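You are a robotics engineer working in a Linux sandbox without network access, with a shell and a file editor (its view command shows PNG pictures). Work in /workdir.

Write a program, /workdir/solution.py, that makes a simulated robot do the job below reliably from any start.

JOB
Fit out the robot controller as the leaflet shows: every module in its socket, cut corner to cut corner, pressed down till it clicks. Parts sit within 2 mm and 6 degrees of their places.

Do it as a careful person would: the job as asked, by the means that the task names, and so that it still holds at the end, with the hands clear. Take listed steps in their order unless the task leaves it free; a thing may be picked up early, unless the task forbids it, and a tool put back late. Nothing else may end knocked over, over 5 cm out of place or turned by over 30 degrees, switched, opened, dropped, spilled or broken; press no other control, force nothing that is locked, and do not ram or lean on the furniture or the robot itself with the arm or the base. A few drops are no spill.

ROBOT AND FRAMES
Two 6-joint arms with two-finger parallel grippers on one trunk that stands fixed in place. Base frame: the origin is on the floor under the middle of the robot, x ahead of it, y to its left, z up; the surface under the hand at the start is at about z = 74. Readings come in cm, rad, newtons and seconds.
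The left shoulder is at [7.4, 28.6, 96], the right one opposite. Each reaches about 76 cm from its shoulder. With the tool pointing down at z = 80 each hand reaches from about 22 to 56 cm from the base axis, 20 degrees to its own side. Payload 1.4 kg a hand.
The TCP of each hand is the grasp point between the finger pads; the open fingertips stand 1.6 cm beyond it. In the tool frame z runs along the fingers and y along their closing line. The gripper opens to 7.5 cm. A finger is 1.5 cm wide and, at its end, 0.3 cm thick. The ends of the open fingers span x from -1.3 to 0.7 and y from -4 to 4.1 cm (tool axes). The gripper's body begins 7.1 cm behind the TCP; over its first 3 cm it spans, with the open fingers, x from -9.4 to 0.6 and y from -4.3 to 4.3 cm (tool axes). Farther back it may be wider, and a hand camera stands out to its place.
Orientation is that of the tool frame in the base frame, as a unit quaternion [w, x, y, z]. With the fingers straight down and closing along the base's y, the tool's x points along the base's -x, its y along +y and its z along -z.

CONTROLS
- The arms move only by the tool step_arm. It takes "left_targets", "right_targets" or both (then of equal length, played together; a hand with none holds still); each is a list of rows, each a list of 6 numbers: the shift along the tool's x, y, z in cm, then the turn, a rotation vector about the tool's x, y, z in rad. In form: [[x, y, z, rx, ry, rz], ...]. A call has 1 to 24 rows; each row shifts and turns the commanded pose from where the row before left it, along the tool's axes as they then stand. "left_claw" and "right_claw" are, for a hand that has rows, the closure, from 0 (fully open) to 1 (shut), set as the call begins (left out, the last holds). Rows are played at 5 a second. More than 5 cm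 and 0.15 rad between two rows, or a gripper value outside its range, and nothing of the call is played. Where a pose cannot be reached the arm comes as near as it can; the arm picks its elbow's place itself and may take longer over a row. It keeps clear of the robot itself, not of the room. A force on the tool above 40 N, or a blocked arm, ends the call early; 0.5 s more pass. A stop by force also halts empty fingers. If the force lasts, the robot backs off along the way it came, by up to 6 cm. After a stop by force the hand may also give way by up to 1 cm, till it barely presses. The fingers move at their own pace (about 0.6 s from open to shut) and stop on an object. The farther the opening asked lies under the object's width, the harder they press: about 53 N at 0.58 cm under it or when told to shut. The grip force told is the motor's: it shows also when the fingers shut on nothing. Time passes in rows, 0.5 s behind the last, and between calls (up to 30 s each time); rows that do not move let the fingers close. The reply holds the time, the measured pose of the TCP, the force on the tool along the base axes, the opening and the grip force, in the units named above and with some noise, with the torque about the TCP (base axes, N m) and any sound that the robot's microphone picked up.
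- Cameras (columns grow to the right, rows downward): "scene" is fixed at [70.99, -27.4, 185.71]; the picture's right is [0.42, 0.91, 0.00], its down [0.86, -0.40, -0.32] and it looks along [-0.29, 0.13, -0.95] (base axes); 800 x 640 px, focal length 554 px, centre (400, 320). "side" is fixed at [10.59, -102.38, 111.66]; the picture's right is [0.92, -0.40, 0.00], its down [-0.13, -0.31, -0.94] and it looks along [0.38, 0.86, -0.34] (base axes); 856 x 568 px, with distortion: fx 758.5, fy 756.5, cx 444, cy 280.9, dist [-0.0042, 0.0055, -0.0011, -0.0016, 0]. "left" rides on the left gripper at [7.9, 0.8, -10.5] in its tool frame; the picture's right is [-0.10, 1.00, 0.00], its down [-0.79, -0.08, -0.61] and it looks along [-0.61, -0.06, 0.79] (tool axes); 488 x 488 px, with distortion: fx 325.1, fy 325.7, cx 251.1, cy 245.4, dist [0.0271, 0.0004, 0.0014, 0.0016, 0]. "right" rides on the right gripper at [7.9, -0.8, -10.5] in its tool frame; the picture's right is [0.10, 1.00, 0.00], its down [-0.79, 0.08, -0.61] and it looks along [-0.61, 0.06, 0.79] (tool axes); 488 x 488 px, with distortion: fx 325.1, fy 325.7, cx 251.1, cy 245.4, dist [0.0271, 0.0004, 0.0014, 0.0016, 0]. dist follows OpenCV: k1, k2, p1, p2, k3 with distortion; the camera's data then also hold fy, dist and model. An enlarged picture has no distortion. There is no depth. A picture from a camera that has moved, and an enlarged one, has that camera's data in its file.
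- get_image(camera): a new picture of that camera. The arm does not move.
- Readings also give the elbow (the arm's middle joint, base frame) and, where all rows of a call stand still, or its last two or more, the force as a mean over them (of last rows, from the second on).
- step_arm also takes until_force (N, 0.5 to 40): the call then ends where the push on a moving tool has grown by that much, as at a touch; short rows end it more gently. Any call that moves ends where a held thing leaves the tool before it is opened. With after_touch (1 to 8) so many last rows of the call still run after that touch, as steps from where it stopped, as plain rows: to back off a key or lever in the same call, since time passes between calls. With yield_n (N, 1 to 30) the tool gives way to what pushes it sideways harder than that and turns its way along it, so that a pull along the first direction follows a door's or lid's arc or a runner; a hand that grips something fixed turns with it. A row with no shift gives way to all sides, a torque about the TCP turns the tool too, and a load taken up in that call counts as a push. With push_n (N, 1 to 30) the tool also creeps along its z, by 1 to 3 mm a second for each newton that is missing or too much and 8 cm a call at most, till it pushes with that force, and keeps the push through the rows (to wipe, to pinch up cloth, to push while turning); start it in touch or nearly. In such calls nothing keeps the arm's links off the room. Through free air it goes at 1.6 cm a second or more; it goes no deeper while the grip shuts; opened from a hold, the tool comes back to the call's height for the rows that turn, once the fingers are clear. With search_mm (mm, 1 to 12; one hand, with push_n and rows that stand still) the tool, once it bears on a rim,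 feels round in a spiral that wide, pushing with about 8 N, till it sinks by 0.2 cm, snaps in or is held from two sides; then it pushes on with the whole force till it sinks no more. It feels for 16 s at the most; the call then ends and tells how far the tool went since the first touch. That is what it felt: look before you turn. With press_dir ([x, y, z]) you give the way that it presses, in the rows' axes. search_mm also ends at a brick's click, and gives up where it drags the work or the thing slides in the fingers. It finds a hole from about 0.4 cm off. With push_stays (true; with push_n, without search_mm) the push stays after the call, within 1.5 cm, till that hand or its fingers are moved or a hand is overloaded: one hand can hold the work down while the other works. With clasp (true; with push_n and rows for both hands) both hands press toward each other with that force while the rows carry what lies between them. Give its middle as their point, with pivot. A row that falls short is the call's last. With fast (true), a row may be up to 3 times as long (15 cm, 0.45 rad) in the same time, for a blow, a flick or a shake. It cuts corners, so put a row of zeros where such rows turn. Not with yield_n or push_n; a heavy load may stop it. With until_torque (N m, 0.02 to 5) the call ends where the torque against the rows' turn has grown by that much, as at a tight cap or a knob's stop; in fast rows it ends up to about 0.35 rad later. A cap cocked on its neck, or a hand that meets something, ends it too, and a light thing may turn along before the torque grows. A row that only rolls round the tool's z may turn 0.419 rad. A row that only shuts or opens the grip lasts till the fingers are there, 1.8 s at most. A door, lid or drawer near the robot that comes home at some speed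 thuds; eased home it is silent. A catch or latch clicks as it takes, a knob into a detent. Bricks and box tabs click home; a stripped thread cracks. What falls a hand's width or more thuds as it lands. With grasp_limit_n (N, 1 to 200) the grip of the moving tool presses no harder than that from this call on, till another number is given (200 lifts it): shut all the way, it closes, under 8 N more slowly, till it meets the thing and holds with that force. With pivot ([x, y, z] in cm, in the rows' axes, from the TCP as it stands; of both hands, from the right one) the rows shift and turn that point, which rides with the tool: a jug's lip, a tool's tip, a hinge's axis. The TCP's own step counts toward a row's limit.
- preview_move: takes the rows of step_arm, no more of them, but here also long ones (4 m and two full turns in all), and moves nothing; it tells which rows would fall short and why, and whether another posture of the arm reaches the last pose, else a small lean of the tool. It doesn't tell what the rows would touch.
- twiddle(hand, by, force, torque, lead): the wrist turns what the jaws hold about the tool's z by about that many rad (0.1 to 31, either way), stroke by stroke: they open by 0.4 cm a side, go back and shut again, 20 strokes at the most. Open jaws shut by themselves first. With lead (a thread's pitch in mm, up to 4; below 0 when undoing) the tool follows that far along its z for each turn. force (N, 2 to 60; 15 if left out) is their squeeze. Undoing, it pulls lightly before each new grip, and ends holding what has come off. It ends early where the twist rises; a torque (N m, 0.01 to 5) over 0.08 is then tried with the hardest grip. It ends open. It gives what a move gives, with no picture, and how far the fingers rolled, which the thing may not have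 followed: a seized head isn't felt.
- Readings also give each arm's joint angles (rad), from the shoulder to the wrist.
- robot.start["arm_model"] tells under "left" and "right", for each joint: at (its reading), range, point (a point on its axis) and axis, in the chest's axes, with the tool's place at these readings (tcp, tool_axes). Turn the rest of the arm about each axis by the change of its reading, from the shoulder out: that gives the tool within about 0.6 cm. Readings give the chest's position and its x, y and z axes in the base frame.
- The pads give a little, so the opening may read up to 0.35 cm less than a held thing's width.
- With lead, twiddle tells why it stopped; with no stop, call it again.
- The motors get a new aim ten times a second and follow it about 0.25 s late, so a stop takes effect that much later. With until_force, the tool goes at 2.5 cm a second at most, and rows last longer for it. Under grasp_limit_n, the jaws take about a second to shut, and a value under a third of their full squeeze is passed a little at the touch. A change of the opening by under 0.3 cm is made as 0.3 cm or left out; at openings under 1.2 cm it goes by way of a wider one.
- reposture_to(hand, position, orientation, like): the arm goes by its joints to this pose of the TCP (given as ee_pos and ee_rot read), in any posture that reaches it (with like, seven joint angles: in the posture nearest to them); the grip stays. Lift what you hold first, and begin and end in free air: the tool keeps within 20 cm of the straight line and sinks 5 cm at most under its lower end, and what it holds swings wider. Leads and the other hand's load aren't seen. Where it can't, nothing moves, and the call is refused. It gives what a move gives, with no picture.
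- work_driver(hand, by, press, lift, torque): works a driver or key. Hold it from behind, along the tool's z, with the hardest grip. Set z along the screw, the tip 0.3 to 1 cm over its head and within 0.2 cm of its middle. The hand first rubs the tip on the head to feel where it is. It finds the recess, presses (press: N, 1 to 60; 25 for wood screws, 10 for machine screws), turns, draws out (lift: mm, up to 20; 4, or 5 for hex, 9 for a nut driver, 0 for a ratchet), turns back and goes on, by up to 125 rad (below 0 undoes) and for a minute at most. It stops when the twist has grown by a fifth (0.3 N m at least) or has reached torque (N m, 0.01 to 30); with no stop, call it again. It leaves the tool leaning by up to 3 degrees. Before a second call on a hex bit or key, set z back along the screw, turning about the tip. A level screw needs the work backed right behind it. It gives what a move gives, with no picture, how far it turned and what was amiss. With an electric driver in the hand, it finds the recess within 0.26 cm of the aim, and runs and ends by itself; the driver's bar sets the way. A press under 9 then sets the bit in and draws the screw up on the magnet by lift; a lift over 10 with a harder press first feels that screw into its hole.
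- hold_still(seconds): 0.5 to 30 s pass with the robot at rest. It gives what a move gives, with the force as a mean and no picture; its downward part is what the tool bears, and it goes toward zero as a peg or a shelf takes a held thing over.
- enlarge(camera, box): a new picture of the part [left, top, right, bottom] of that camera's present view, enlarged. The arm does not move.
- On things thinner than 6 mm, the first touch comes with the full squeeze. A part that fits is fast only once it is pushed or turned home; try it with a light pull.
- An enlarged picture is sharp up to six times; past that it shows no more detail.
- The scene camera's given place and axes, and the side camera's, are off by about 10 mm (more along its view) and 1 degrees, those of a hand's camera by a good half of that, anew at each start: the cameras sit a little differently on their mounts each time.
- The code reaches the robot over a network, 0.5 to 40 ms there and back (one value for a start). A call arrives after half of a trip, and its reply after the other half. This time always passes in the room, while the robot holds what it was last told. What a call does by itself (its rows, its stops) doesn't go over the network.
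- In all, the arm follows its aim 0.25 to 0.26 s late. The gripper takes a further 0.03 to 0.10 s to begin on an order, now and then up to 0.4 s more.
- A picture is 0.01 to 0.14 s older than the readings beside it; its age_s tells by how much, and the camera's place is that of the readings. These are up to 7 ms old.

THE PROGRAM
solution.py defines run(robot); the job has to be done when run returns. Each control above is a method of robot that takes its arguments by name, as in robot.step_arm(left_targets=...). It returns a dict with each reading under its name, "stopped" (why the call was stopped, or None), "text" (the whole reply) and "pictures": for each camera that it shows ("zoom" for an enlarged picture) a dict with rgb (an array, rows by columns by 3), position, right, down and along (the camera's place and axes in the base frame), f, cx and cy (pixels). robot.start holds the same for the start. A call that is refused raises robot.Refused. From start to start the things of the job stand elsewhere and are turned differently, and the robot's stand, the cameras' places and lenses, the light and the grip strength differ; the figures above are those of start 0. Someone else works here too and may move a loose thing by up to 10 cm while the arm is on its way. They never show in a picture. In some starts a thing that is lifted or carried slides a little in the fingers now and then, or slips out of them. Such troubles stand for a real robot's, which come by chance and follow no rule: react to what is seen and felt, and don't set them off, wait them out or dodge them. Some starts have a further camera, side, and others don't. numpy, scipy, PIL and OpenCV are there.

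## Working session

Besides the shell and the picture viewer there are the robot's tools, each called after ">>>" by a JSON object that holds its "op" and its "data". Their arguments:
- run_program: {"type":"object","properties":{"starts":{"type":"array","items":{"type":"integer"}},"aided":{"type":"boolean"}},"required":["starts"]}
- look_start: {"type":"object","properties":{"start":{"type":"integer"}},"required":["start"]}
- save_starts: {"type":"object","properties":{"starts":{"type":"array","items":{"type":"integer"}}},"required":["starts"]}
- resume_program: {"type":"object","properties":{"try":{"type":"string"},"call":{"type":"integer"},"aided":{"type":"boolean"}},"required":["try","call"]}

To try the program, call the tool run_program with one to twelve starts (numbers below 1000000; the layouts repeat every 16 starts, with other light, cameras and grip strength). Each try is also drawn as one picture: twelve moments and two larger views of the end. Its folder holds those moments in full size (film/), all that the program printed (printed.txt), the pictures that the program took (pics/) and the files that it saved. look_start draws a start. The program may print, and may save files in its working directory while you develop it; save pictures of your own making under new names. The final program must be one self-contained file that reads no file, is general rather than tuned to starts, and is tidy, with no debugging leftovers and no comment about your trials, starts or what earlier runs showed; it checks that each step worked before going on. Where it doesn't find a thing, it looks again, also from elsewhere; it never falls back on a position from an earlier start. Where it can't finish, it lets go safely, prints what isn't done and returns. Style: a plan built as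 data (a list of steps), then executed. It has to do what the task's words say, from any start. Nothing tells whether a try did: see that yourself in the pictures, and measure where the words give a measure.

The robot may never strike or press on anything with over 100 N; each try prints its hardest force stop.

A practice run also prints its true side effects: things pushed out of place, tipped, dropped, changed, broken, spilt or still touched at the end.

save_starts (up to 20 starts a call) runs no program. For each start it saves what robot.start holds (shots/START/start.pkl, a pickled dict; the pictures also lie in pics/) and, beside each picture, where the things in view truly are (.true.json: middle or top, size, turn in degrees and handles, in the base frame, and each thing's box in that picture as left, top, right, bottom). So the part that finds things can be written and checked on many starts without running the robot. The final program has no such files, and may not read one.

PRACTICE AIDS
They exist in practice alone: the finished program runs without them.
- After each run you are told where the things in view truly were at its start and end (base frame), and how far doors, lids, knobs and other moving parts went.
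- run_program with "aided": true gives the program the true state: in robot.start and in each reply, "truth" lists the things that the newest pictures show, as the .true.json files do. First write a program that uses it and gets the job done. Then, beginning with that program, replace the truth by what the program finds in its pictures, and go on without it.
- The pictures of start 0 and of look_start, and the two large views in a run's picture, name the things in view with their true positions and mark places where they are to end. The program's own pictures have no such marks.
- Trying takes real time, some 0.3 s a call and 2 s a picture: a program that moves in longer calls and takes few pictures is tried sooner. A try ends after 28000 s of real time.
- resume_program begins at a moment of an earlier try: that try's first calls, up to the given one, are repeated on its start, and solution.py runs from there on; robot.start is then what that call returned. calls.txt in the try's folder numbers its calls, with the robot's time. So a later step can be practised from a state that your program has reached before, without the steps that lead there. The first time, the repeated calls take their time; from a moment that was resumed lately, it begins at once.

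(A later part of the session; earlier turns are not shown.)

```bash
cd /workdir; cat src/30_views.py src/32_gripper.py src/35_models.py
```

```text
# ---------------------------------------------------------------- pictures and edge fitting


def camera_pose(picture):
    axes = np.stack([picture["right"], picture["down"], picture["along"]], 1).astype(float)
    left, _, right = np.linalg.svd(axes)
    return frame(left @ right, picture["position"])


class View:
    """A picture freed of distortion, with the pose of its camera."""

    def __init__(self, picture, pose=None):
        rgb = np.asarray(picture["rgb"])
        self.f, self.cx, self.cy = float(picture["f"]), picture["cx"] - 0.5, picture["cy"] - 0.5
        if picture.get("dist") is not None:
            lens = np.array([[self.f, 0, self.cx], [0, picture.get("fy", self.f), self.cy], [0, 0, 1]])
            plain = np.array([[self.f, 0, self.cx], [0, self.f, self.cy], [0, 0, 1]])
            maps = cv2.initUndistortRectifyMap(lens, np.array(picture["dist"], float), None, plain,
                                               rgb.shape[1::-1], cv2.CV_32FC1)
            rgb = cv2.remap(rgb, *maps, cv2.INTER_CUBIC, borderMode=cv2.BORDER_REPLICATE)
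        self.rgb = rgb
        self.image = cv2.GaussianBlur(rgb.astype(np.float32), (0, 0), 0.7)
        self.size = np.array(rgb.shape[1::-1])
        self.pose = camera_pose(picture) if pose is None else pose
        self.blockers = []

    def pixels(self, seen):
        depth = np.maximum(seen[..., 2:], 1e-3)
        return seen[..., :2] / depth * self.f + (self.cx, self.cy)

    def project(self, points):
        return self.pixels(apply(inv(self.pose), np.asarray(points, float)))

    def rays(self, pixels):
        pixels = np.asarray(pixels, float)
        flat = (pixels - (self.cx, self.cy)) / self.f
        return np.concatenate([flat, np.ones_like(flat[..., :1])], -1) @ self.pose[:3, :3].T

    def on_level(self, pixels, height):
        rays = self.rays(pixels)
        return self.pose[:3, 3] + rays * (height - self.pose[2, 3]) / rays[..., 2:]

    def inside(self, pixels, border=3):
        return np.all((pixels >= border) & (pixels <= self.size - 1 - border), -1)

    def colours(self, pixels, image=None):
        flat = pixels.reshape(len(pixels), -1, 2).astype(np.float32)
        found = cv2.remap(self.image if image is None else image, flat[..., 0], flat[..., 1],
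                          cv2.INTER_LINEAR, borderMode=cv2.BORDER_REPLICATE)
        return found.reshape(pixels.shape[:-1] + (-1,))

    def open_to(self, points):
        """Which points (base frame) lie in the picture with nothing known in front of them."""
        seen = apply(inv(self.pose), points)
        free = (seen[:, 2] > 1) & self.inside(self.pixels(seen))
        for solid, pose, margin in self.blockers:
            if free.any():
                back = inv(pose)
                free[free] = ~solid.hides(apply(back, self.pose[:3, 3]), apply(back, points[free]), margin)
        return free


@dataclass
class Marks:
    """Points on the edges of a model. side points to the lighter side, where that is known."""
    points: np.ndarray
    ways: np.ndarray
    sides: np.ndarray
    weights: np.ndarray
    lines: np.ndarray

    def __getitem__(self, which):
        return Marks(self.points[which], self.ways[which], self.sides[which], self.weights[which],
                     self.lines[which])

    def __len__(self):
        return len(self.points)


def marks_along(lines, spacing):
    """Marks for lines given as (start, end, lighter side or None, weight)."""
    parts = []
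    for index, (a, b, side, weight) in enumerate(lines):
        count = max(1, round(np.linalg.norm(b - a) / spacing))
        along = (np.arange(count)[:, None] + 1) / (count + 1)
        side = np.zeros(3) if side is None else side
        parts.append((a + (b - a) * along, np.tile(unit(b - a), (count, 1)), np.tile(side, (count, 1)),
                      np.full(count, float(weight)), np.full(count, index)))
    return Marks(*map(np.concatenate, zip(*parts)))


def image_marks(view, marks, pose):
    """Marks in the camera's frame, their pixels, and the edges' normals in the picture."""
    relative = inv(view.pose) @ pose
    seen = apply(relative, marks.points)
    pixels = view.pixels(seen)
    tangent = unit(view.pixels(apply(relative, marks.points + 0.01 * marks.ways)) - pixels)
    normal = tangent[:, ::-1] * (-1, 1)
    lighter = np.sum((view.pixels(apply(relative, marks.points + 0.01 * marks.sides)) - pixels) * normal, 1)
    return seen, pixels, np.where(lighter[:, None] < 0, -normal, normal)


def nearest_edges(view, marks, pixels, normal, reach):
    """For each mark the offset (pixels) to the likeliest edge within reach, and that edge's contrast."""
    step = 1.0 if reach > 4 else 0.5
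    count = int(math.ceil(reach / step)) + 2
    across = np.arange(-count, count + 1) * step
    tangent = normal[:, ::-1] * (1, -1)
    taps = (pixels[:, None, None] + across[None, :, None, None] * normal[:, None, None]
            + np.array([-3, -1.5, 0, 1.5, 3])[None, None, :, None] * tangent[:, None, None])
    colour = view.colours(taps).mean(2)
    change = (colour[:, 2:] - colour[:, :-2]) / step
    signed = np.any(marks.sides != 0, 1)[:, None]
    slope = np.where(signed, np.maximum(change.mean(-1), 0), np.sqrt((change ** 2).mean(-1)))
    before, middle, after, across = slope[:, :-2], slope[:, 1:-1], slope[:, 2:], across[2:-2]
    contrast = middle / (colour[:, 2:-2].mean(-1) + 14)
    liking = np.minimum(contrast, 0.25 + 0.1 * contrast) * np.exp(-(across / reach) ** 2)
    liking = liking * ((middle >= before) & (middle > after))
    best = np.arange(len(pixels)), liking.argmax(1)
    bow = np.minimum(before[best] - 2 * middle[best] + after[best], -1e-9)
    fine = np.clip(0.5 * (before[best] - after[best]) / bow, -0.5, 0.5)
    return across[best[1]] + fine * step, np.where(liking[best] > 0, contrast[best], 0)


@dataclass
class Fit:
    pose: np.ndarray
    support: float = 0.0
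    count: int = 0
    spread: np.ndarray = field(default_factory=lambda: np.eye(6) * 1e3)

    def doubt(self, point=(0, 0, 0)):
        """The standard error (cm) of a point of the model."""
        lever = np.hstack([np.eye(3), -np.cross(np.eye(3), point)])
        return math.sqrt(np.trace(lever @ self.spread @ lever.T))


def visible_marks(view, model, pose):
    marks = model.marks(apply(inv(pose), view.pose[:3, 3]), view.f)
    return marks[view.open_to(apply(pose, marks.points))]


def fit_edges(views, model, pose, slack, reaches=(10, 6, 3, 2), expected=None):
    """Refine a model's pose on the edges in pictures.

    slack gives how far the pose may stray from expected, along and about the model's axes.
    """
    expected = pose if expected is None else expected
    slack = np.asarray(slack, float)
    stiffness = np.diag(slack ** -2.0) if slack.ndim == 1 else np.linalg.inv(slack)
    result = Fit(pose)
    for reach in reaches:
        rows, misses, weights, nominal = [], [], [], []
        for view in views:
            marks = visible_marks(view, model, pose)
            if len(marks) < 4:
                continue
            seen, pixels, normal = image_marks(view, marks, pose)
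            miss, strength = nearest_edges(view, marks, pixels, normal, reach)
            slope = np.column_stack([normal, -np.sum(normal * seen[:, :2], 1) / seen[:, 2]])
            slope = (slope * view.f / seen[:, 2:]) @ (inv(view.pose) @ pose)[:3, :3]
            rows.append(np.hstack([slope, np.cross(marks.points, slope)]))
            misses.append(miss)
            weights.append(marks.weights * np.clip((strength - 0.015) / 0.06, 0, 1))
            nominal.append(marks.weights)
        if not rows:
            return Fit(pose)
        rows, misses, weights, nominal = map(np.concatenate, (rows, misses, weights, nominal))
        drift, step = six_of(inv(expected) @ pose), np.zeros(6)
        for width in (1.0, 0.6, 0.4, 0.3, 0.3):
            scale = max(0.7, width * reach * 0.7)
            trust = weights / (1 + ((misses - rows @ step) / scale) ** 2) ** 2 / (2 * scale) ** 2
            normal_matrix = rows.T @ (rows * trust[:, None]) + stiffness
            step = np.linalg.solve(normal_matrix, rows.T @ (trust * misses) - stiffness @ drift)
        pose = pose @ motion(step)
        agree = weights * np.exp(-0.5 * ((misses - rows @ step) / 1.0) ** 2)
        result = Fit(pose, float(agree.sum() / nominal.sum()), len(rows), np.linalg.inv(normal_matrix))
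    return result


def slide_search(view, model, poses, reach, keep=1):
    """Slide the model over the picture by up to reach pixels, from each of several poses.

    Gives (score, pose) for the best places; the slide is taken as a shift across the line of sight.
    """
    shrink = max(1, int(round(reach / 30)))
    small = cv2.resize(np.log(view.image + 14), None, fx=1 / shrink, fy=1 / shrink, interpolation=cv2.INTER_AREA)
    gx, gy = (cv2.Sobel(small, cv2.CV_32F, *order) / 4 for order in ((1, 0), (0, 1)))
    span, maps = int(reach / shrink) + 1, {}

    def response(heading, signed):
        if (heading, signed) not in maps:
            change = gx * math.cos(heading * math.pi / 8) + gy * math.sin(heading * math.pi / 8)
            total = np.sqrt((gx ** 2 + gy ** 2).mean(-1))
            along = np.maximum(change.mean(-1), 0) if signed else np.sqrt((change ** 2).mean(-1))
            level = np.minimum(along, 0.2) / 0.2 * (along / (total + 0.01)) ** 4
            level = cv2.GaussianBlur(cv2.dilate(level.astype(np.float32), np.ones((3, 3))), (0, 0), 0.8)
            maps[heading, signed] = np.pad(level, span)
        return maps[heading, signed]

    found = []
    for pose in poses:
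        marks = visible_marks(view, model, pose)
        if len(marks) < 8:
            continue
        marks = marks[::max(1, len(marks) // 250)]
        seen, pixels, normal = image_marks(view, marks, pose)
        cells = np.clip((pixels + 0.5) // shrink, 0, np.array(small.shape[1::-1]) - 1).astype(int)
        headings = np.round(np.arctan2(normal[:, 1], normal[:, 0]) * 8 / math.pi).astype(int)
        total = np.zeros((2 * span + 1,) * 2, np.float32)
        for (u, v), heading, signed, weight in zip(cells, headings, np.any(marks.sides != 0, 1), marks.weights):
            level = response(heading % (16 if signed else 8), bool(signed))
            total += weight * level[v:v + 2 * span + 1, u:u + 2 * span + 1]
        total /= marks.weights.sum()
        for _ in range(keep):
            v, u = np.unravel_index(total.argmax(), total.shape)
            slide = np.array([u - span, v - span, 0]) * shrink * np.median(seen[:, 2]) / view.f
            found.append((float(total[v, u]), shift(view.pose[:3, :3] @ slide) @ pose))
            total[max(0, v - 4):v + 5, max(0, u - 4):u + 5] = 0
    return sorted(found, key=lambda pair: -pair[0])

# ---------------------------------------------------------------- the gripper, in the tool's axes

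WIDEST = 7.5
TIP, FRONT = 1.6, 0.7
# Level by level: z, the x of the finger's flank, and the finger's thickness.
FINGER = np.array([(1.6, -0.4, 0.25), (0.6, -1.3, 0.43), (-0.3, -2.0, 0.59), (-1.1, -2.6, 0.73), (-2.3, -3.6, 1.25),
                   (-3.5, -4.6, 1.75), (-4.3, -5.6, 2.1), (-4.9, -6.6, 2.3)])
FINGER_SOLIDS = [Solid([(x, y, z) for z, flank, thick in levels for x in (FRONT, flank) for y in (0, thick * side)])
                 for side in (1, -1) for levels in (FINGER[:4], np.vstack([FINGER[3:], (-6.6, -9.3, 2.6)]))]
PALM = box((-9.4, -7, -12), (1.2, 7, -5.9))


def gripper_blockers(tool, opening):
    sides = (1, 1, -1, -1)
    fingers = [(solid, tool @ shift(EY * side * opening / 2), 0.12) for solid, side in zip(FINGER_SOLIDS, sides)]
    return fingers + [(PALM, tool, 0.2)]


def finger_points(opening):
    """Points that outline the fingers."""
    half = [(x, opening / 2 + y * thick, z) for z, flank, thick in FINGER[:6]
            for x, y in ((FRONT, 1), (flank, 0.5), ((FRONT + flank) / 2, 0.9), (FRONT, 0))[:2 + (z < 0) + (z < -2)]]
    return np.vstack([half, np.multiply(half, (1, -1, 1))])


def body_points(opening):
    """Points that outline the rest of the hand, camera included."""
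    wide = max(4.2, opening / 2 + 2.4)
    rails = [(x, y, z) for x, z in ((FRONT, -6.4), (-9.3, -5.6)) for y in np.linspace(-wide, wide, 5)]
    rails += [(x, y, z) for x, z in ((FRONT, -8.8), (-9.3, -8.8), (-8.8, -11.3)) for y in (-4.2, -1.4, 1.4, 4.2)]
    roots = [(x, y * (opening / 2 + out), z) for y in (1, -1)
             for x, out, z in ((FRONT, 2.3, -4.9), (-2.5, 2.3, -4.9), (-5.6, 1, -4.3), (-7.4, 1, -5.1))]
    camera = [(x, y, z) for x, z in ((8.9, -10.2), (10.4, -11.8), (8.9, -13.3)) for y in (-1.4, 1.4)]
    return np.array(rails + roots + camera + [(3, 0, -11.4), (5.5, 0, -11.4), (7.5, 0, -11.2)])


class FingerModel:
    """The outline of the fingers as the hand's camera sees it."""

    OUTER = ((0.27, 1.6), (0.74, -1.1), (2.06, -4.2))
    FLANK = ((FRONT, 1.6), (-0.4, 1.6), (-0.78, 1.2), (-1.32, 0.6), (-1.8, 0.0), (-3.73, -3.0))

    def __init__(self, opening):
        lines = []
        for side in (1, -1):
            y = side * opening / 2
            outer = [np.array([FRONT, y + side * thick, z]) for thick, z in self.OUTER]
            flank = [np.array([x, y, z]) for x, z in self.FLANK]
            lines += [(a, b, side * EY, 1) for a, b in zip(outer, outer[1:])]
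            lines += [(a, b, -side * EY, 1) for a, b in zip(flank, flank[1:])] + [(flank[0], outer[0], EZ, 3)]
        self.all_marks = marks_along(lines, 0.2)

    def marks(self, eye, focal):
        return self.all_marks

# ---------------------------------------------------------------- the things of the job
# A module's axes: x through its thickness, y along its length, z up from its foot.
# Its cut corner is at (+x, -y), and so is that of each socket in the board's axes.

TABLE = 74.0
RIM_HEIGHT, SOCKET_DEPTH, BEVEL = 2.4, 1.2, 0.1


def outline(width, length, cut, grow=0.0):
    cut, x, y = cut + grow * (2 - math.sqrt(2)), width / 2 + grow, length / 2 + grow
    return np.array([(-x, -y, 0), (x - cut, -y, 0), (x, cut - y, 0), (x, y, 0), (-x, y, 0)])


class Kind:
    """A type of module: its shape and its looks."""

    def __init__(self, name, size, cut, colour, finned=False):
        self.name, self.size, self.cut, self.colour, self.finned = name, np.array(size, float), cut, colour, finned
        width, length, height = size
        rings = [(-BEVEL, -height / 2), (0, BEVEL - height / 2), (0, height / 2 - BEVEL), (-BEVEL, height / 2)]
        self.shape = Solid(np.vstack([outline(width, length, cut, grow) + z * EZ for grow, z in rings]))
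        self.body = Solid(np.vstack([outline(width, length, cut) + z * EZ for z in (-height / 2, height / 2)]))
        self.skin = self.body.skin(0.7)
        lines = [(a, b, None, 1) for a, b, _, _ in self.shape.edges]
        faces = [(i, j) for _, _, i, j in self.shape.edges]
        self.all_marks = marks_along(lines, max(size) / 22)
        self.beside = np.array(faces)[self.all_marks.lines]
        upright = np.abs(self.shape.normals[:, 2])
        self.bevelled = ((upright > 0.1) & (upright < 0.9))[self.beside].any(1)

    def marks(self, eye, focal):
        marks = self.all_marks
        facing = np.einsum("nk,njk->nj", unit(eye - marks.points), self.shape.normals[self.beside])
        front, back = facing.max(1), facing.min(1)
        weights = np.where(back < 0, 1.0, np.where(self.bevelled, 0.2, 0.6))
        weights = weights * (front > 0) * ((back < 0) | (back > 0.08))
        marks = Marks(marks.points, marks.ways, marks.sides, weights, marks.lines)
        return marks[weights > 0]

    def rise(self, pose):
        """The height of the module's middle over what it rests on."""
        return -(self.shape.corners @ pose[2, :3]).min()


PSU = Kind("power supply", (4.0, 7.2, 6.4), 0.6, "plain")
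CPU = Kind("processor module", (2.0, 7.2, 6.4), 0.6, "plain")
LARGE_AMP = Kind("large amplifier", (2.6, 7.2, 7.0), 0.6, "plain", finned=True)
SMALL_AMP = Kind("small amplifier", (2.0, 6.0, 5.6), 0.6, "blue", finned=True)
RELAY = Kind("safety relay", (2.2, 3.6, 4.2), 0.6, "yellow")
FUSE = Kind("fuse carrier", (1.4, 2.8, 3.2), 0.49, "orange")
BATTERY = Kind("backup battery", (2.4, 2.4, 4.0), 0.6, "purple")
GREEN = Kind("green terminal block", (1.8, 2.7, 3.0), 0.5, "green")
RED = Kind("red terminal block", (1.8, 3.4, 3.0), 0.5, "red")
GREY = Kind("grey terminal block", (1.8, 4.2, 3.0), 0.5, "plain")
KINDS = (PSU, CPU, LARGE_AMP, SMALL_AMP, RELAY, FUSE, BATTERY, GREEN, RED, GREY)

# The board's axes: x along its rows, y toward its back wall, the origin at the height of the sockets' rims.
BACK_ROW, FRONT_ROW = 3.74, -5.06
SOCKETS = {
    "PSU": (PSU, -15.0, BACK_ROW), "CPU": (CPU, -9.8, BACK_ROW),
    "J1": (LARGE_AMP, -5.3, BACK_ROW), "J2": (LARGE_AMP, -0.6, BACK_ROW), "J3": (LARGE_AMP, 4.1, BACK_ROW),
    "J4": (SMALL_AMP, 8.5, BACK_ROW), "J5": (SMALL_AMP, 12.6, BACK_ROW), "J6": (SMALL_AMP, 16.7, BACK_ROW),
    "K1": (RELAY, -15.8, FRONT_ROW), "K2": (RELAY, -11.2, FRONT_ROW),
    "F1": (FUSE, -6.6, FRONT_ROW), "F2": (FUSE, -2.6, FRONT_ROW), "BAT": (BATTERY, 1.8, FRONT_ROW),
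    "X1": (GREEN, 6.6, FRONT_ROW), "X2": (RED, 11.3, FRONT_ROW), "X3": (GREY, 16.0, FRONT_ROW),
}


def seat_of(socket):
    """The pose of a module that is home in this socket, in the board's axes."""
    kind, x, y = SOCKETS[socket]
    return shift((x, y, kind.size[2] / 2 - SOCKET_DEPTH))


class BoardModel:
    """The edges of the sockets: both sides of the light rim, and the feet of the walls."""

    RINGS = ((0.35, 0, -1, 1.0), (0.15, 0, 1, 1.0), (0.33, -SOCKET_DEPTH, -1, 0.5), (0.04, -SOCKET_DEPTH, 1, 0.5))

    def __init__(self):
        lines, notes = [], []
        for kind, x, y in SOCKETS.values():
            for ring, (grow, z, lighter, weight) in enumerate(self.RINGS):
                corners = outline(*kind.size[:2], kind.cut, grow) + (x, y, z)
                for a, b in zip(corners, np.roll(corners, -1, 0)):
                    outward = unit(np.cross(b - a, EZ))
                    lines.append((a, b, outward * lighter, weight))
                    notes.append((ring, *outward, x, y, *kind.size[:2] / 2))
        self.all_marks = marks_along(lines, 0.6)
        self.notes = np.array(notes)[self.all_marks.lines]

    def marks(self, eye, focal):
        ring, outward, middle, half = self.notes[:, 0], self.notes[:, 1:4], self.notes[:, 4:6], self.notes[:, 6:]
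        sight = eye - self.all_marks.points
        facing = np.sum(unit(sight) * outward, 1)
        at_rim = self.all_marks.points + sight * SOCKET_DEPTH / np.maximum(sight[:, 2:], 0.1)
        beyond = (np.abs(at_rim[:, :2] - middle) - half).max(1)
        clear = ((ring < 2) | ((ring == 2) & (facing > 0.2) & (beyond < 1.4))
                 | ((ring == 3) & (facing < -0.2) & (beyond < -0.1)))
        scale = focal / np.linalg.norm(sight, axis=1) * np.sqrt(1 - facing ** 2)
        return self.all_marks[clear & (scale > 5)]


BOARD = BoardModel()
BOARD_SOLIDS = (box((-19.7, -9.4, -RIM_HEIGHT), (19.7, 9.4, -SOCKET_DEPTH)),
                box((-17.4, -7.5, -SOCKET_DEPTH), (18.1, 7.7, 0)), box((-19.7, 8.8, -RIM_HEIGHT), (19.7, 9.4, 1.1)))


class LeafletModel:
    """The leaflet's outline. Its axes: the origin in the middle of its foot, x to its back, z up."""

    def __init__(self):
        slope = np.array([14.7, 0, 26.0])
        self.corners = np.array([21 * EY, -21 * EY, slope - 21 * EY, slope + 21 * EY])
        self.solid = Solid(np.vstack([self.corners, self.corners * (0, 1.04, 0) + 19 * EX]))
        inward = (slope, EY, -slope, -EY)
        self.all_marks = marks_along([(a, b, unit(side), 1) for a, b, side in
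                                      zip(self.corners, np.roll(self.corners, -1, 0), inward)], 1.0)

    def marks(self, eye, focal):
        return self.all_marks


LEAFLET = LeafletModel()
ROBOT_SOLIDS = [box((-15, -43, TABLE), (16.5, 43, 86.5)), box((-9, -5, TABLE), (2, 5, 170))] + [
    box((0, y - 5, TABLE), (11, y + 5, 115)) for y in (-30, 30)]
```

```bash
cd /workdir; cat src/40_finding.py src/45_space.py
```

```text
# ---------------------------------------------------------------- finding things in pictures

# Hue (degrees) and least strength of each colour, with the table as the reference for the light.
HUES = {"green": (-140, 0.46), "yellow": (-78, 0.33), "orange": (-39, 0.24), "red": (-2, 0.5), "purple": (63, 0.3),
        "blue": (122, 0.14)}
TABLE_TINT = -0.24 - 0.17j
UPRIGHT, LYING, ON_EDGE = np.eye(3), rot(-90 * DEG * EY), rot(-90 * DEG * EX)
CUBE_TURNS = np.round(Rotation.create_group("O").as_matrix())


def table_colour(view):
    grid = np.stack(np.meshgrid(np.arange(24.0, 70), np.arange(-52.0, 52), [TABLE]), -1).reshape(-1, 3)
    colours = view.colours(view.project(grid[view.open_to(grid)])[:, None])[:, 0]
    red, green, blue = colours.T
    return np.median(colours[(green > 1.08 * red) & (green > blue) & (green < 1.7 * red)], 0)


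def tints(view, table):
    """Each pixel's departure from grey as a complex number, and its brightness against the table."""
    logs = np.log(view.image + 10) - np.log(table + 10).astype(np.float32)
    return (logs[..., 0] - logs[..., 1]) + 1j * (logs[..., 2] - logs[..., 1]) + TABLE_TINT, logs.mean(-1)


def likeness(view, table, colour):
    """How well each pixel fits a colour, from 0 to 1."""
    tint, light = tints(view, table)
    if colour == "table":
        found = (np.abs(tint - TABLE_TINT) < 0.12) & (np.abs(light) < 0.7)
    elif colour == "paper":
        found = (np.abs(tint + 0.05j) < 0.15) & (light > 0.15)
    elif colour == "plain":
        found = np.clip((0.18 - np.abs(tint)) / 0.06, 0, 1)
    else:
        hue, least = HUES[colour]
        astray = np.abs(np.angle(tint * np.exp(-1j * hue * DEG))) / DEG
        found = np.clip((24 - astray) / 8, 0, 1) * np.clip((np.abs(tint) - least) / 0.08 + 0.5, 0, 1)
    return found.astype(np.float32)


def level_slack(pose, across, up, tilt, turn):
    """A covariance given along and about the base's axes, in the axes of pose."""
    axes = np.kron(np.eye(2), pose[:3, :3])
    return axes.T @ np.diag(np.array([across, across, up, tilt, tilt, turn]) ** 2) @ axes


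def resting(kind, turn, place):
    """The pose of a module that rests on the table."""
    pose = frame(turn, (place[0], place[1], 0))
    return shift((TABLE + kind.rise(pose)) * EZ) @ pose


def settled(kind, pose):
    """The nearest pose in which the module rests flat on the table."""
    axis = np.argmax(np.abs(pose[2, :3]))
    up = pose[:3, axis] * np.sign(pose[2, axis])
    return resting(kind, rot(np.cross(up, EZ) / np.sinc(math.acos(min(1, up[2])) / math.pi)) @ pose[:3, :3], pose[:3, 3])


def onto_table(view, kind, pose):
    """Move a module along the line of sight till it rests on the table."""
    return frame(pose[:3, :3], view.on_level(view.project(pose[:3, 3]), TABLE + kind.rise(pose)))


def silhouette(view, solid, pose):
    return cv2.convexHull(view.project(apply(pose, solid.corners)).astype(np.float32))[:, 0]


def blot(image, view, solid, pose, margin):
    """Clear what a body covers in an image of a view, and margin cm around it."""
    corners = apply(inv(view.pose) @ pose, solid.corners)
    if corners[:, 2].min() > 2:
        rim = np.int32(np.clip(silhouette(view, solid, pose), -5000, 5000))
        cv2.fillConvexPoly(image, rim, 0)
        cv2.polylines(image, [rim], True, 0, max(1, round(2 * margin * view.f / corners[:, 2].mean())))


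def peak(fitting, pixels, size):
    """The middle of the fullest patch, in an image with so many pixels to the cm."""
    for width, least in ((0.8 * size, 0.5), (min(2.0, 0.8 * size), 0.4)):
        blurred = cv2.GaussianBlur(fitting, (0, 0), 0.35 * width * pixels)
        if blurred.max() > least:
            return np.array(cv2.minMaxLoc(blurred)[3], float)
    return None


def looks(view, kind, pose, fitting):
    """A bonus where the colour ends at the module's outline and the fins lie toward its head."""
    rim = silhouette(view, kind.body, pose)
    scale = view.f / np.linalg.norm(pose[:3, 3] - view.pose[:3, 3])
    sides = np.roll(rim, -1, 0) - rim
    along = rim + sides * np.linspace(0.1, 0.9, 7)[:, None, None]
    outward = unit(sides[:, ::-1] * (1, -1)) * 0.35 * scale
    lengths = np.linalg.norm(sides, axis=1)
    inner, outer = (np.average(view.colours(along + way * outward, fitting)[..., 0].mean(0), weights=lengths)
                    for way in (-1, 1))
    bonus = 0.2 * (inner - outer - 0.7)
    if kind.finned and apply(inv(pose), view.pose[:3, 3])[0] > kind.size[0] / 2 + 2:
        strip = np.stack(np.meshgrid([0.5], np.linspace(-0.3, 0.3, 7), np.linspace(0.26, 0.42, 12)), -1)[:, 0]
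        head, foot = (np.log(view.colours(view.project(apply(pose, (strip * kind.size * (1, 1, end)).reshape(-1, 3)))
                                          [:, None]).mean() + 10) for end in (1, -1))
        bonus += 0.4 * (np.clip(head - foot, -0.25, 0.25) - 0.25)
    return bonus


def recognise(view, table, kind, point, reach):
    """The best pose for a module that rests on the table within reach cm of point, and its score."""
    pixels = view.f / np.linalg.norm(point - view.pose[:3, 3])
    guesses = [onto_table(view, kind, frame(rot(yaw * DEG * EZ) @ face, point))
               for face in (LYING, UPRIGHT, ON_EDGE) for yaw in range(0, 180, 6)]
    rough = []
    for _, pose in slide_search(view, kind, guesses, reach * pixels)[:8]:
        alike = [pose @ frame(turn) for turn in CUBE_TURNS if np.abs(np.abs(turn) @ kind.size - kind.size).max() < 0.9]
        rough += [other for other in alike if all(apart(other, known)[1] > 14 for known in rough)]
    fitting, found = likeness(view, table, kind.colour), [(0.0, None)]
    for _, pose in slide_search(view, kind, [onto_table(view, kind, pose) for pose in rough], 0.8 * pixels)[:12]:
        pose = onto_table(view, kind, pose)
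        fit = fit_edges([view], kind, pose, level_slack(pose, 1, 0.05, 0.003, 0.1), (8, 6, 4, 3, 2))
        usual = 0.04 * (pose[2, 0] > 0.9) + 0.02 * (pose[2, 2] > 0.9)
        if fit.count > 25:
            found.append((fit.support + looks(view, kind, fit.pose, fitting) + usual, settled(kind, fit.pose)))
    return sorted(found, key=lambda pair: -pair[0])


def board_guesses(view, table):
    """Poses where something of the board's size covers the table, the likeliest first."""
    bare = cv2.blur(likeness(view, table, "table"), (5, 5))
    inner = np.array([(x, y, -1) for x in np.linspace(-18.5, 18.5, 13) for y in (-8, -4, 0, 4, 8)])
    outer = np.array([(x, y, -2) for x in np.linspace(-18, 18, 9) for y in (-11, 12)]
                     + [(x, y, -2) for x in (-21.5, 21.5) for y in np.linspace(-8, 8, 9)])
    spots = np.stack(np.meshgrid(np.arange(34.0, 66), np.arange(-30.0, 31), [TABLE + RIM_HEIGHT]), -1).reshape(-1, 1, 3)
    found = []
    for yaw in np.arange(-135, -44, 3):
        turn = rot(yaw * DEG * EZ)
        around, on = (view.colours(view.project(spots + points @ turn.T), bare).mean((1, 2)) for points in (outer, inner))
        found.append(((around - on).max(), frame(turn, spots[(around - on).argmax(), 0])))
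    guesses = []
    for _, pose in sorted(found, key=lambda pair: -pair[0]):
        if all(apart(pose, other)[1] > 8 for other in guesses):
            guesses.append(pose)
    return guesses[:3]


def find_board(views, guesses, reach, slack):
    """The best fit of the board near any of several poses."""
    places = slide_search(views[0], BOARD, guesses, reach, keep=2)[:6]
    fits = [fit_edges(views, BOARD, pose, slack, (8, 8, 6, 4, 3, 2, 2)) for _, pose in places]
    return max(fits, key=lambda fit: fit.support, default=Fit(guesses[0]))


def find_leaflet(view, table, board):
    paper = cv2.blur(likeness(view, table, "paper"), (5, 5))
    marks = LEAFLET.all_marks[::3]
    spots = np.stack(np.meshgrid(board[0, 3] + np.arange(8.0, 40), board[1, 3] + np.arange(-36.0, 37), [TABLE]), -1)
    spots, best = spots.reshape(-1, 1, 3), (0.0, None)
    for yaw in np.arange(-45, 46, 3):
        turn = rot(yaw * DEG * EZ)
        inner, outer = (view.project(spots + (marks.points + way * marks.sides) @ turn.T) for way in (0.9, -0.9))
        score = ((view.colours(inner, paper) - view.colours(outer, paper))[..., 0] * view.inside(inner)).mean(1)
        if score.max() > best[0]:
            best = (score.max(), frame(turn, spots[score.argmax(), 0]))
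    if best[0] < 0.2:
        return None
    return fit_edges([view], LEAFLET, best[1], (1, 1, 0.01, 0.001, 0.001, 0.05), (8, 6, 4, 3)).pose


def find_table(view, table):
    """The table's outline, as points in the base frame."""
    mask = cv2.morphologyEx(likeness(view, table, "table").astype(np.uint8), cv2.MORPH_OPEN, np.ones((5, 5)))
    _, labels, stats, _ = cv2.connectedComponentsWithStats(mask)
    large = 1 + np.flatnonzero(stats[1:, cv2.CC_STAT_AREA] > 0.1 * stats[1:, cv2.CC_STAT_AREA].max())
    rim = cv2.convexHull(cv2.findNonZero(np.isin(labels, large).astype(np.uint8)))[:, 0]
    return view.on_level(rim, TABLE)


def find_fingers(views, opening):
    """Where the fingers are in the tool's axes as they are read; the views are posed in those axes."""
    model, fits = FingerModel(opening), []
    for view in views:
        sight = unit(np.array([FRONT, 0, TIP]) - view.pose[:3, 3])
        places = slide_search(view, model, [shift(sight * depth) for depth in np.arange(-2.4, 2.5, 0.2)], 55)
        fits.append(fit_edges(views, model, places[0][1], (1, 1, 1, 0.006, 0.006, 0.006), (8, 6, 4, 3, 2, 2), np.eye(4)))
    return max(fits, key=lambda fit: fit.support)

# ---------------------------------------------------------------- free space


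class Relief:
    """The height of everything that stands on the table, in layers grown by several margins."""

    CELL, LOW, SHAPE = 0.2, np.array([-20.0, -90.0]), (600, 900)
    FINE, COARSE, WIDE, LINKS = range(4)
    MARGINS = ((0.25, 0.1), (1.1, 0.45), (2.6, 1.8), (5.5, 5.0))

    def __init__(self, things=(), under=None):
        self.layers = (np.stack([np.full(self.SHAPE, TABLE + up, np.float32) for _, up in self.MARGINS])
                       if under is None else under.layers.copy())
        for solid, pose in things:
            self.add(solid, pose)

    def add(self, solid, pose):
        normals = solid.normals @ pose[:3, :3].T
        corners = apply(pose, solid.corners)
        for layer, (out, up) in zip(self.layers, self.MARGINS):
            low, high = self.cells(corners.min(0) - out), self.cells(corners.max(0) + out) + 1
            x, y = (self.LOW[k] + np.arange(low[k], high[k]) * self.CELL for k in (0, 1))
            top, foot = np.full((len(x), len(y)), corners[:, 2].max() + up), -np.inf
            for (nx, ny, nz), offset in zip(normals, solid.offsets - normals @ pose[:3, 3]):
                room = out * math.hypot(nx, ny) + up * abs(nz) - offset - nx * x[:, None] - ny * y
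                if nz > 1e-4:
                    top = np.minimum(top, room / nz)
                else:
                    foot = np.maximum(foot, room / min(nz, -1e-4))
            window = layer[low[0]:high[0], low[1]:high[1]]
            np.maximum(window, np.where(top >= foot, top, 0), out=window, casting="unsafe")

    def cells(self, points):
        return np.clip(np.rint((points[..., :2] - self.LOW) / self.CELL).astype(int), 0, np.array(self.SHAPE) - 1)

    def room(self, layer, points):
        """The least height of a set of points (last axis but one) over a layer."""
        cells = self.cells(points)
        return (points[..., 2] - self.layers[layer][cells[..., 0], cells[..., 1]]).min(-1)

    def rooms(self, layer, points, spots):
        """The same for several sets of points, each shifted to each of several spots."""
        strides = (self.SHAPE[1], 1)
        cells = (np.rint(points[..., :2] / self.CELL).astype(int) @ strides)[..., None] + self.cells(spots) @ strides
        return (points[..., 2:].astype(np.float32) - self.layers[layer].take(cells, mode="clip")).min(-2)

    def hand_room(self, tools, opening):
        return np.minimum(self.room(self.FINE, apply(tools, finger_points(opening))),
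                          self.room(self.COARSE, apply(tools, body_points(opening))))

    def arm_room(self, hand, joints):
        links = link_frames(hand, joints)
        centres = [links[3] @ (6.5, 0, -7.4, 1), links[4] @ (0, 0, 0, 1), links[5] @ (0, 0, -5, 1)]
        return self.room(self.LINKS, np.stack(centres, -2)[..., :3])


STRAIGHTEST = 14 * DEG


def strain(joints, margin=0.0):
    """A cost for a posture that is near the arm's limits, infinite beyond them."""
    bend, lean = joints[..., 2] - FOREARM_RISE, np.abs(joints[..., 4] - math.pi / 2)
    spare = np.minimum(joints - JOINT_LOW, JOINT_HIGH - joints).min(-1)
    cost = np.clip(2 - bend / (18 * DEG), 0, 2) + np.clip(1 - spare / (12 * DEG), 0, 1) + 0.3 * lean
    usable = (bend > STRAIGHTEST + 3 * DEG + margin) & (spare > 4 * DEG + margin) & (lean < 66 * DEG - margin)
    return np.where(usable & (bend < 135 * DEG) & (np.abs(joints[..., 0]) < 110 * DEG), cost, np.inf)


def find_way(kinematics, relief, start, goal, points):
    """Joint readings from start to goal, and for each whether it is in the open: straight up, across, straight down.

    points outline the hand and its load in the tool's axes.
    """
    def readings(poses):
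        return np.clip(kinematics.joints(poses, STRAIGHTEST), JOINT_LOW + 0.02, JOINT_HIGH - 0.02)

    def rising(pose, extra):
        lift = max(0.0, 0.3 - relief.room(Relief.WIDE, apply(pose, points))) + extra
        return readings(shift(np.linspace(0, min(lift, 30), int(lift) + 2)[:, None] * EZ) @ pose)

    part = np.linspace(0, 1, 60)[1:-1, None]
    for extra, pull in ((0, 0), (2, 0), (4, 0), (7, 0), (4, 7), (11, 0), (9, 8), (7, 15), (15, 10), (15, 20)):
        up, down = rising(start, extra), rising(goal, extra)[::-1]
        across = up[-1] * (1 - part) + down[0] * part
        if pull:
            poses = kinematics.tool(across)
            inward = unit((SHOULDER[kinematics.hand] - poses[:, :3, 3]) * (1, 1, 0))
            across = readings(shift(inward * pull * np.sin(part * math.pi)) @ poses)
        way = np.vstack([up, across, down])
        if (relief.room(Relief.WIDE, apply(kinematics.tool(across), points)).min() > -0.3
                and relief.arm_room(kinematics.hand, way).min() > -1 and np.abs(np.diff(way, axis=0)).max() < 0.3):
            return way, np.repeat([False, True, False], [len(up), len(across), len(down)])
    return None
```

```bash
cd /workdir; cat src/50_planning.py src/55_hand.py
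```

```text
# ---------------------------------------------------------------- choosing grasps and places

PAD = np.array([(x, 0, z) for z in np.arange(-1.9, TIP, 0.2) for x in np.arange(-2.9, FRONT, 0.2)
                if x > np.interp(-z, -FINGER[:, 0], FINGER[:, 1])])
TIP_CORNERS = np.array([(FRONT, 0, TIP), (-0.4, 0, TIP)])
APPROACHES = [quarter + angle for quarter in (0, 90, 180, 270) for angle in (0, 10, 20, 30, 35, 40, 45, 50, 55, 60, 70, 80)]
TABLE_GAP, SOCKET_GAP = 1.2, 0.7
MOVE_COST = 4.0


class Grasps:
    """Ways to hold a module, as poses of the tool in the module's axes."""

    def __init__(self, kind, poses):
        poses = np.array(poses)
        widths = np.round(np.abs(poses[:, :3, 1])) @ kind.size
        pads = apply(poses, PAD)
        sides = poses[:, None, :3, 1] * (widths[:, None, None] / 2 - 0.03)
        touch = np.minimum(kind.body.gap(pads + sides) < 0, kind.body.gap(pads - sides) < 0)
        areas = touch.sum(1) * 0.04 + 1e-6
        self.kind, self.poses, self.widths = kind, poses, widths
        self.middles = np.sum(pads * touch[..., None], 1) * 0.04 / areas[:, None]
        self.costs = np.where(areas > 0.3, 0.8 / areas, 9) + np.linalg.norm(self.middles, axis=1) * kind.size.prod() / 400
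        self.costs += np.clip(2 * (widths + 1.0 - WIDEST), 0, None)
        self.points = {gap: [np.array([apply(pose, outline(min(width + gap, WIDEST))) for pose, width in zip(poses, widths)])
                             for outline in (finger_points, body_points)] for gap in (TABLE_GAP, SOCKET_GAP)}

    def holding(self, hands, relief, pose, spots=None, gap=TABLE_GAP, least=0.0):
        """What it costs each hand to hold the module so, at pose, shifted to each spot: [hand, grasp, spot]."""
        if spots is None:
            spots = np.round(pose[None, :3, 3] * (1, 1, 0))
            pose = shift(-spots[0]) @ pose
        costs = np.full((len(hands), len(self.poses), len(spots)), np.inf, np.float32)
        tools = pose @ self.poses
        fingers, body = (apply(pose, points) for points in self.points[gap])
        which = np.flatnonzero((np.abs(tools[:, 2, 1]) < 0.6) & (tools[:, 2, 2] < -0.3) & (body[..., 2].min(1) > TABLE + 0.4))
        room = relief.rooms(Relief.COARSE, body[which], spots)
        grasp, spot = np.nonzero((room > least) & (relief.rooms(Relief.FINE, fingers[which], spots) > 0))
        crowding = 0.6 * np.clip(1 - room[grasp, spot] / 1.5, 0, 1) + 4 * np.abs(tools[which[grasp], 2, 1])
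        tools = tools[which[grasp]]
        tools[:, :3, 3] += spots[spot]
        for index, hand in enumerate(hands):
            near = np.flatnonzero(np.linalg.norm(tools[:, :2, 3] - SHOULDER[hand.name][:2], axis=1) < 75)
            joints = hand.kinematics.joints(tools[near], rough=True)
            cost = strain(joints, least * 5 * DEG)
            near, joints, cost = (each[np.isfinite(cost)] for each in (near, joints, cost))
            above = hand.kinematics.joints(shift(3 * EZ) @ tools[near], rough=True)
            clear = np.isfinite(strain(above, -3 * DEG)) & (relief.arm_room(hand.name, joints) > 0)
            costs[index, which[grasp[near]], spot[near]] = np.where(clear, cost + crowding[near], np.inf)
        return costs

    def seating(self, hands, relief, seat):
        """What it costs each hand to press the module home, held so: [hand, grasp]."""
        tilts = np.arccos(np.clip(-self.poses[:, 2, 2], -1, 1))
        costs = self.holding(hands, relief, seat, gap=SOCKET_GAP)[..., 0] + (tilts / (30 * DEG)) ** 2
        return np.where(tilts < 46 * DEG, costs + np.linalg.norm(self.middles[:, :2], axis=1), np.inf)


@functools.cache
def grasps_of(kind):
    half, poses = kind.size / 2, []
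    for axis, sign, angle, variant in itertools.product(range(3), (1, -1), APPROACHES, (0, 1)):
        across, along = [each for each in np.eye(3) if not each[axis]]
        way = math.cos(angle * DEG) * across + math.sin(angle * DEG) * along
        turn = np.column_stack([np.cross(sign * np.eye(3)[axis], way), sign * np.eye(3)[axis], way])
        if axis == 0:
            spot, beyond = (half[2] - (1.4, 0.9)[variant]) * EZ, (1.5, 1.0)[variant]
        else:
            spot, beyond = -variant * np.sign(round(way @ along, 6)) * min(2.0, half @ along - 0.9) * along, 1.5
        low, high = 0.2 - half + (SOCKET_DEPTH + 0.1) * EZ * (axis == 0), half - 0.2
        pose = frame(turn, spot + (beyond - TIP) * way - 0.1 * turn[:, 0])
        corners, steep = apply(pose, TIP_CORNERS), np.abs(way) > 0.3
        over = ((corners - np.where(way > 0, high, low))[:, steep] / way[steep]).max()
        entry = ((spot + np.sign(way) * half)[steep] / way[steep]).min()
        poses.append(shift(-max(0.0, over, entry + beyond - 3.3) * way) @ pose)
    return Grasps(kind, poses)


class Routes:
    """The cheapest ways to bring a module to its seat, setting it down on the way as often as it takes."""

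    def __init__(self, grasps, hands, relief, seat, spots, faces=(UPRIGHT, LYING, ON_EDGE)):
        self.grasps, self.hands, self.spots = grasps, hands, spots
        self.turns = [resting(grasps.kind, rot(yaw * DEG * EZ) @ face, (0, 0)) for face in faces for yaw in range(0, 360, 30)]
        self.direct = grasps.seating(hands, relief, seat)
        self.holds = np.full(self.direct.shape + (len(self.turns), len(spots)), np.inf, np.float32)
        for index, turn in enumerate(self.turns):
            free = np.flatnonzero(relief.rooms(Relief.WIDE, apply(turn, grasps.kind.skin) * (1, 1, 0) + TABLE * EZ, spots) > -2)
            self.holds[:, :, index, free] = grasps.holding(hands, relief, turn, spots[free], least=0.25)
        self.extra = 0.02 * np.linalg.norm(spots[:, :2] - seat[:2, 3], axis=1) + 0.4 * np.array(
            [abs(turn[2, 1]) for turn in self.turns])[:, None]
        self.onward = self.direct
        for _ in range(4):
            self.values = (self.holds + self.taking()[..., None, None].astype(np.float32)).min((0, 1))
            self.onward = np.minimum(self.direct, self.setting_down().min((2, 3)))

    def taking(self):
        """What it costs from here on, once a hand takes the module by a grasp."""
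        return self.onward + self.grasps.costs + MOVE_COST

    def setting_down(self):
        return self.holds + (self.values + self.extra).astype(np.float32)

    def place(self, costs):
        turn, spot = np.unravel_index(costs.argmin(), costs.shape)
        return shift(self.spots[spot]) @ self.turns[turn]


@dataclass
class Carry:
    """Take a part by a grasp and bring it to a pose on the table, or into a socket."""
    part: object
    hand: object
    grasp: np.ndarray
    place: np.ndarray = None
    socket: str = ""


@dataclass
class Drag:
    """Pull a part over the table with the shut fingertips on its top."""
    part: object
    hand: object
    touch: np.ndarray
    vector: np.ndarray


def plan_drag(part, routes, relief, on_table):
    """The drag after which the part is easiest to take, or at least nearer; None if there is none."""
    kind, hands, middle = part.kind, routes.hands, part.pose[:3, 3]
    vectors = np.array([far * np.array([math.cos(a), math.sin(a), 0]) for far in (4, 7, 11, 16, 22)
                        for a in np.arange(24) * 15 * DEG])
    skin = apply(part.pose, kind.skin)
    sole = (skin - 0.45 * unit((skin - middle) * (1, 1, 0))) * (1, 1, 0) + TABLE * EZ
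    sweep = np.linspace(0, 1, 16)[1:, None, None, None] * vectors[:, None]
    vectors = vectors[(relief.room(Relief.FINE, sole + sweep).min(0) > -0.5) & on_table(middle + vectors)]
    if not len(vectors):
        return None
    ends, here = middle * (1, 1, 0) + vectors, shift(-middle * (1, 1, 0)) @ part.pose
    ease = [(routes.grasps.holding(hands, relief, frame(rot(yaw * DEG * EZ)) @ here, ends, least=0.25)
             + routes.taking()[..., None]).min((0, 1)) for yaw in (-20, 0, 20)]
    reach = np.min([np.linalg.norm(ends[:, :2] - SHOULDER[name][:2], axis=1) for name in HANDS], 0)
    costs = np.minimum(ease, 30 + 0.3 * np.abs(reach - 42)).mean(0) + 0.12 * np.linalg.norm(vectors, axis=1)
    top, best = skin[:, 2].max(), (np.inf, None)
    spread = np.sort(kind.size[np.abs(part.pose[2, :3]) < 0.7])[0] / 2 - 0.7
    for hand, swing, tilt, roll, short in itertools.product(hands, (0, -30, 30, -60, 60), (15, 30, 42, 52, 60),
                                                            (0, 90, -90), (0, max(spread, 0))):
        out = unit((middle - SHOULDER[hand.name]) * (1, 1, 0))
        touch = tool_pose(None, math.atan2(out[1], out[0]) / DEG + swing, tilt, 0, roll)
        tip = apply(touch, TIP_CORNERS)
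        touch = shift(np.append((middle - short * out)[:2], top) - tip[tip[:, 2].argmin()]) @ touch
        tools = shift(np.linspace(0, 1, 7)[:, None, None] * vectors) @ touch
        effort = strain(hand.kinematics.joints(tools, rough=True), -2 * DEG).max(0)
        if np.isfinite(effort).any():
            total = np.where(relief.hand_room(tools, 0).min(0) > 0.3, costs + effort + 0.6 * short + tilt / 60, np.inf)
            if total.min() < best[0]:
                best = (total.min(), Drag(part, hand, inv(part.pose) @ touch, vectors[total.argmin()]))
    return best[1]


class Planner:
    """Says what to do next to get a part into a socket."""

    def __init__(self, cell):
        self.cell, self.hands, self.refused = cell, list(cell.hands.values()), []

    def spots(self, clear_of=()):
        board = self.cell.board
        spots = np.stack(np.meshgrid(np.arange(23.0, board[0, 3] + 8, 3), np.arange(-57.0, 58, 3), [0]), -1).reshape(-1, 3)
        spots = spots[self.cell.on_table(spots, 7)]
        for part in clear_of:
            spots = spots[np.linalg.norm(spots[:, :2] - part.pose[:2, 3], axis=1) > 19]
        return spots

    def routes(self, part, socket, clear_of=()):
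        return Routes(grasps_of(part.kind), self.hands, self.cell.relief(part), self.cell.seat(socket), self.spots(clear_of))

    def starts(self, part, *without):
        """The cost of each grasp where the part now is; dearer if it is like one that failed there."""
        grasps = grasps_of(part.kind)
        costs = grasps.holding(self.hands, self.cell.relief(part, *without), part.pose)[..., 0]
        for hand, tool in self.refused:
            off = inv(tool) @ part.pose @ grasps.poses
            alike = (np.linalg.norm(off[:, :3, 3], axis=1) < 3) & (np.trace(off[:, :3, :3], axis1=1, axis2=2) > 2.9)
            costs[self.hands.index(hand), alike] += 2.5
        return costs

    def toward(self, part, socket):
        grasps, starts = grasps_of(part.kind), self.starts(part)
        direct = starts + grasps.costs + grasps.seating(self.hands, self.cell.relief(part), self.cell.seat(socket))
        if direct.min() > 8:
            routes = self.routes(part, socket)
            totals = starts + routes.taking() - MOVE_COST
            if not np.isfinite(totals.min()):
                return self.free(part, routes, [])
            if totals.min() < direct.min() - 0.5:
                hand, grasp = np.unravel_index(totals.argmin(), totals.shape)
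                return Carry(part, self.hands[hand], grasps.poses[grasp], routes.place(routes.setting_down()[hand, grasp]))
        hand, grasp = np.unravel_index(direct.argmin(), direct.shape)
        return Carry(part, self.hands[hand], grasps.poses[grasp], socket=socket)

    def aside(self, part, clear_of):
        """Take a part out of the way, to where it is best placed for its own turn."""
        socket = next(name for name in self.cell.empty() if SOCKETS[name][0] is part.kind)
        routes = self.routes(part, socket, clear_of)
        routes.values = np.minimum(routes.values, 40)
        places = routes.setting_down()
        routes.onward = places.min((2, 3))
        totals = self.starts(part) + routes.taking()
        if not np.isfinite(totals.min()):
            return self.free(part, routes, clear_of)
        hand, grasp = np.unravel_index(totals.argmin(), totals.shape)
        return Carry(part, self.hands[hand], routes.grasps.poses[grasp], routes.place(places[hand, grasp]))

    def free(self, part, routes, waiting):
        """No grasp leads on from where the part is: drag it, or clear a neighbour away."""
        drag = plan_drag(part, routes, self.cell.relief(part), self.cell.on_table) if lies_flat(part) else None
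        others = sorted((other for other in self.cell.loose() if other is not part and other not in waiting),
                        key=lambda other: apart(other.pose, part.pose)[0])[:4 if len(waiting) < 2 else 0]
        helpful = [other for other in others if np.isfinite((self.starts(part, other) + routes.taking()).min())]
        for other in helpful + ([] if drag else others):
            action = self.aside(other, waiting + [part])
            if isinstance(action, Carry) or (action and not drag):
                return action
        return drag


def lies_flat(part):
    return np.abs(part.pose[2, :3]).max() > 0.995 and part.pose[2, 3] - part.kind.rise(part.pose) < TABLE + 0.5

# ---------------------------------------------------------------- driving one arm


class Trouble(Exception):
    """A step did not go as planned."""


class Hand:
    """One arm with its gripper and camera.

    aim is the commanded pose and read the pose that the motors report; tool is where the fingers truly are.
    """

    def __init__(self, robot, name):
        self.robot, self.name, self.kinematics = robot, name, Kinematics(name)
        self.take(robot.start)
        self.aim, self.gape = self.read, self.opening
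        self.told_mount = self.mount = inv(self.read) @ camera_pose(robot.start["pictures"][name])
        self.load = None

    def take(self, reply):
        w, x, y, z = reply[self.name + "_ee_rot"]
        self.read = frame(Rotation.from_quat((x, y, z, w)).as_matrix(), reply[self.name + "_ee_pos"])
        self.opening = reply[self.name + "_opening"]
        self.force = np.array(reply[self.name + "_contact_force"])

    @property
    def joints(self):
        return inverse(self.name, self.read)

    @property
    def tool(self):
        return self.kinematics.tool(self.joints)

    def reading_at(self, pose):
        return forward(self.name, self.kinematics.joints(pose, STRAIGHTEST))

    def play(self, aims, gape=None, **options):
        """Command a row for each of up to 24 poses; gives the reply."""
        steps = [six_of(inv(a) @ b).tolist() for a, b in zip([self.aim] + list(aims), aims)]
        if gape is not None:
            self.gape = min(gape, WIDEST)
            options[self.name + "_claw"] = 1 - self.gape / WIDEST
        reply = self.robot.step_arm(**{self.name + "_targets": steps}, **options)
        self.take(reply)
        self.aim = self.read if reply["stopped"] else aims[-1]
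        return reply

    def follow(self, aims, paces, gape=None):
        """Go through closely spaced poses, at so many cm a row, with a gentle start and end."""
        aims = [self.aim] + list(aims)
        lengths = [max(far / pace, turn / (2.0 * pace), 1e-6)
                   for (far, turn), pace in zip(map(apart, aims, aims[1:]), np.broadcast_to(paces, len(aims) - 1))]
        passed = np.concatenate([[0], np.cumsum(lengths)])
        calls = math.ceil(passed[-1] / 20)
        for call in range(calls):
            length = passed[-1] / calls
            speeds = np.array([0.5] + [1.0] * math.ceil(length - 1.3) + [0.55, 0.25] if length > 1 else [1.0])
            places = np.interp((call + np.cumsum(speeds) / speeds.sum()) * length, passed, np.arange(len(aims)))
            before = np.minimum(places.astype(int), len(aims) - 2)
            reply = self.play([between(aims[i], aims[i + 1], place - i) for i, place in zip(before, places)], gape)
            if reply["stopped"]:
                raise Trouble(f"the {self.name} arm was stopped: {reply['stopped']}")

    def grip(self, gape):
        self.play([self.aim] * 2, gape)

    def outline(self, gape):
        points = [finger_points(gape), body_points(gape)]
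        return np.vstack(points + ([apply(self.load[1], self.load[0].skin)] if self.load else []))

    def travel(self, goal, relief, gape=None):
        """Go to a pose by a way that clears everything."""
        start = self.kinematics.tool(inverse(self.name, self.aim))
        found = find_way(self.kinematics, relief, start, goal, self.outline(max(self.opening, gape or 0)))
        if found is None:
            raise Trouble(f"the {self.name} arm finds no free way")
        way, in_open = found
        self.follow(forward(self.name, way), np.where(in_open, 3.8, 2.0), gape)
        self.arrive(way[-1])

    def arrive(self, joints):
        """Make sure that the arm has come near these readings, in free air."""
        wanted = forward(self.name, joints)
        for _ in range(3):
            far, turn = apart(self.read, wanted)
            if far < 0.8 and turn < 2:
                return
            self.play([self.aim] * 2)
            if apart(self.read, wanted)[0] > 3:
                break
            self.aim = self.read
            self.follow([wanted], 2.0)
        self.aim = self.read
        raise Trouble(f"the {self.name} arm does not get to its place")

    def slide(self, vector, pace=1.0, gape=None):
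        """Shift the tool truly by a vector, keeping what the aim is ahead of the reading."""
        tool = self.kinematics.tool(inverse(self.name, self.aim))
        parts = np.linspace(0, 1, int(np.linalg.norm(vector)) + 2)[1:, None]
        self.follow(self.reading_at(shift(parts * vector) @ tool), pace, gape)

    def align(self, goal, within, point=(0, 0, TIP), gape=None):
        """Bring the tool to a nearby pose, till the given point of it is within so many cm across the table."""
        wanted, point = self.reading_at(goal), np.array([*point, 1])
        for attempt in range(6):
            miss = ((wanted - self.read) @ point)[:3]
            far = np.linalg.norm(miss * (1, 1, 0.4))
            if far < within * (1 + 0.15 * attempt) and apart(wanted, self.read)[1] < 0.7 and gape is None:
                break
            part = 1.0 if far > 0.2 else 0.75
            self.follow([between(self.read, wanted, part) @ inv(self.read) @ self.aim], 1.0, gape)
            gape = None

    def picture(self, box=None):
        """A view from the hand's camera, posed as well as the arm is known."""
        if box is None:
            picture = self.robot.get_image(camera=self.name)["pictures"][self.name]
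        else:
            picture = self.robot.enlarge(camera=self.name, box=box)["pictures"]["zoom"]
        self.read = camera_pose(picture) @ inv(self.told_mount)
        return self.pose_view(View(picture))

    def pose_view(self, view):
        view.pose = self.tool @ self.mount
        view.blockers = gripper_blockers(self.tool, self.opening)
        return view

    def learn(self, board, fit):
        """The board, which stands at board, was seen at fit.pose: correct the arm's model."""
        carry = adjoint(inv(self.tool) @ fit.pose)
        self.kinematics.learn(self.joints, board @ inv(fit.pose) @ self.tool, carry @ fit.spread @ carry.T)


def tool_pose(place, bearing=0.0, tilt=0.0, lean=0.0, roll=0.0):
    """The tool tilted outward along a bearing, then leant and rolled; degrees."""
    turn = rot(bearing * DEG * EZ) @ rot(-tilt * DEG * EY) @ rot(lean * DEG * EX) @ rot(roll * DEG * EZ)
    return frame(turn @ DOWN, place)
```

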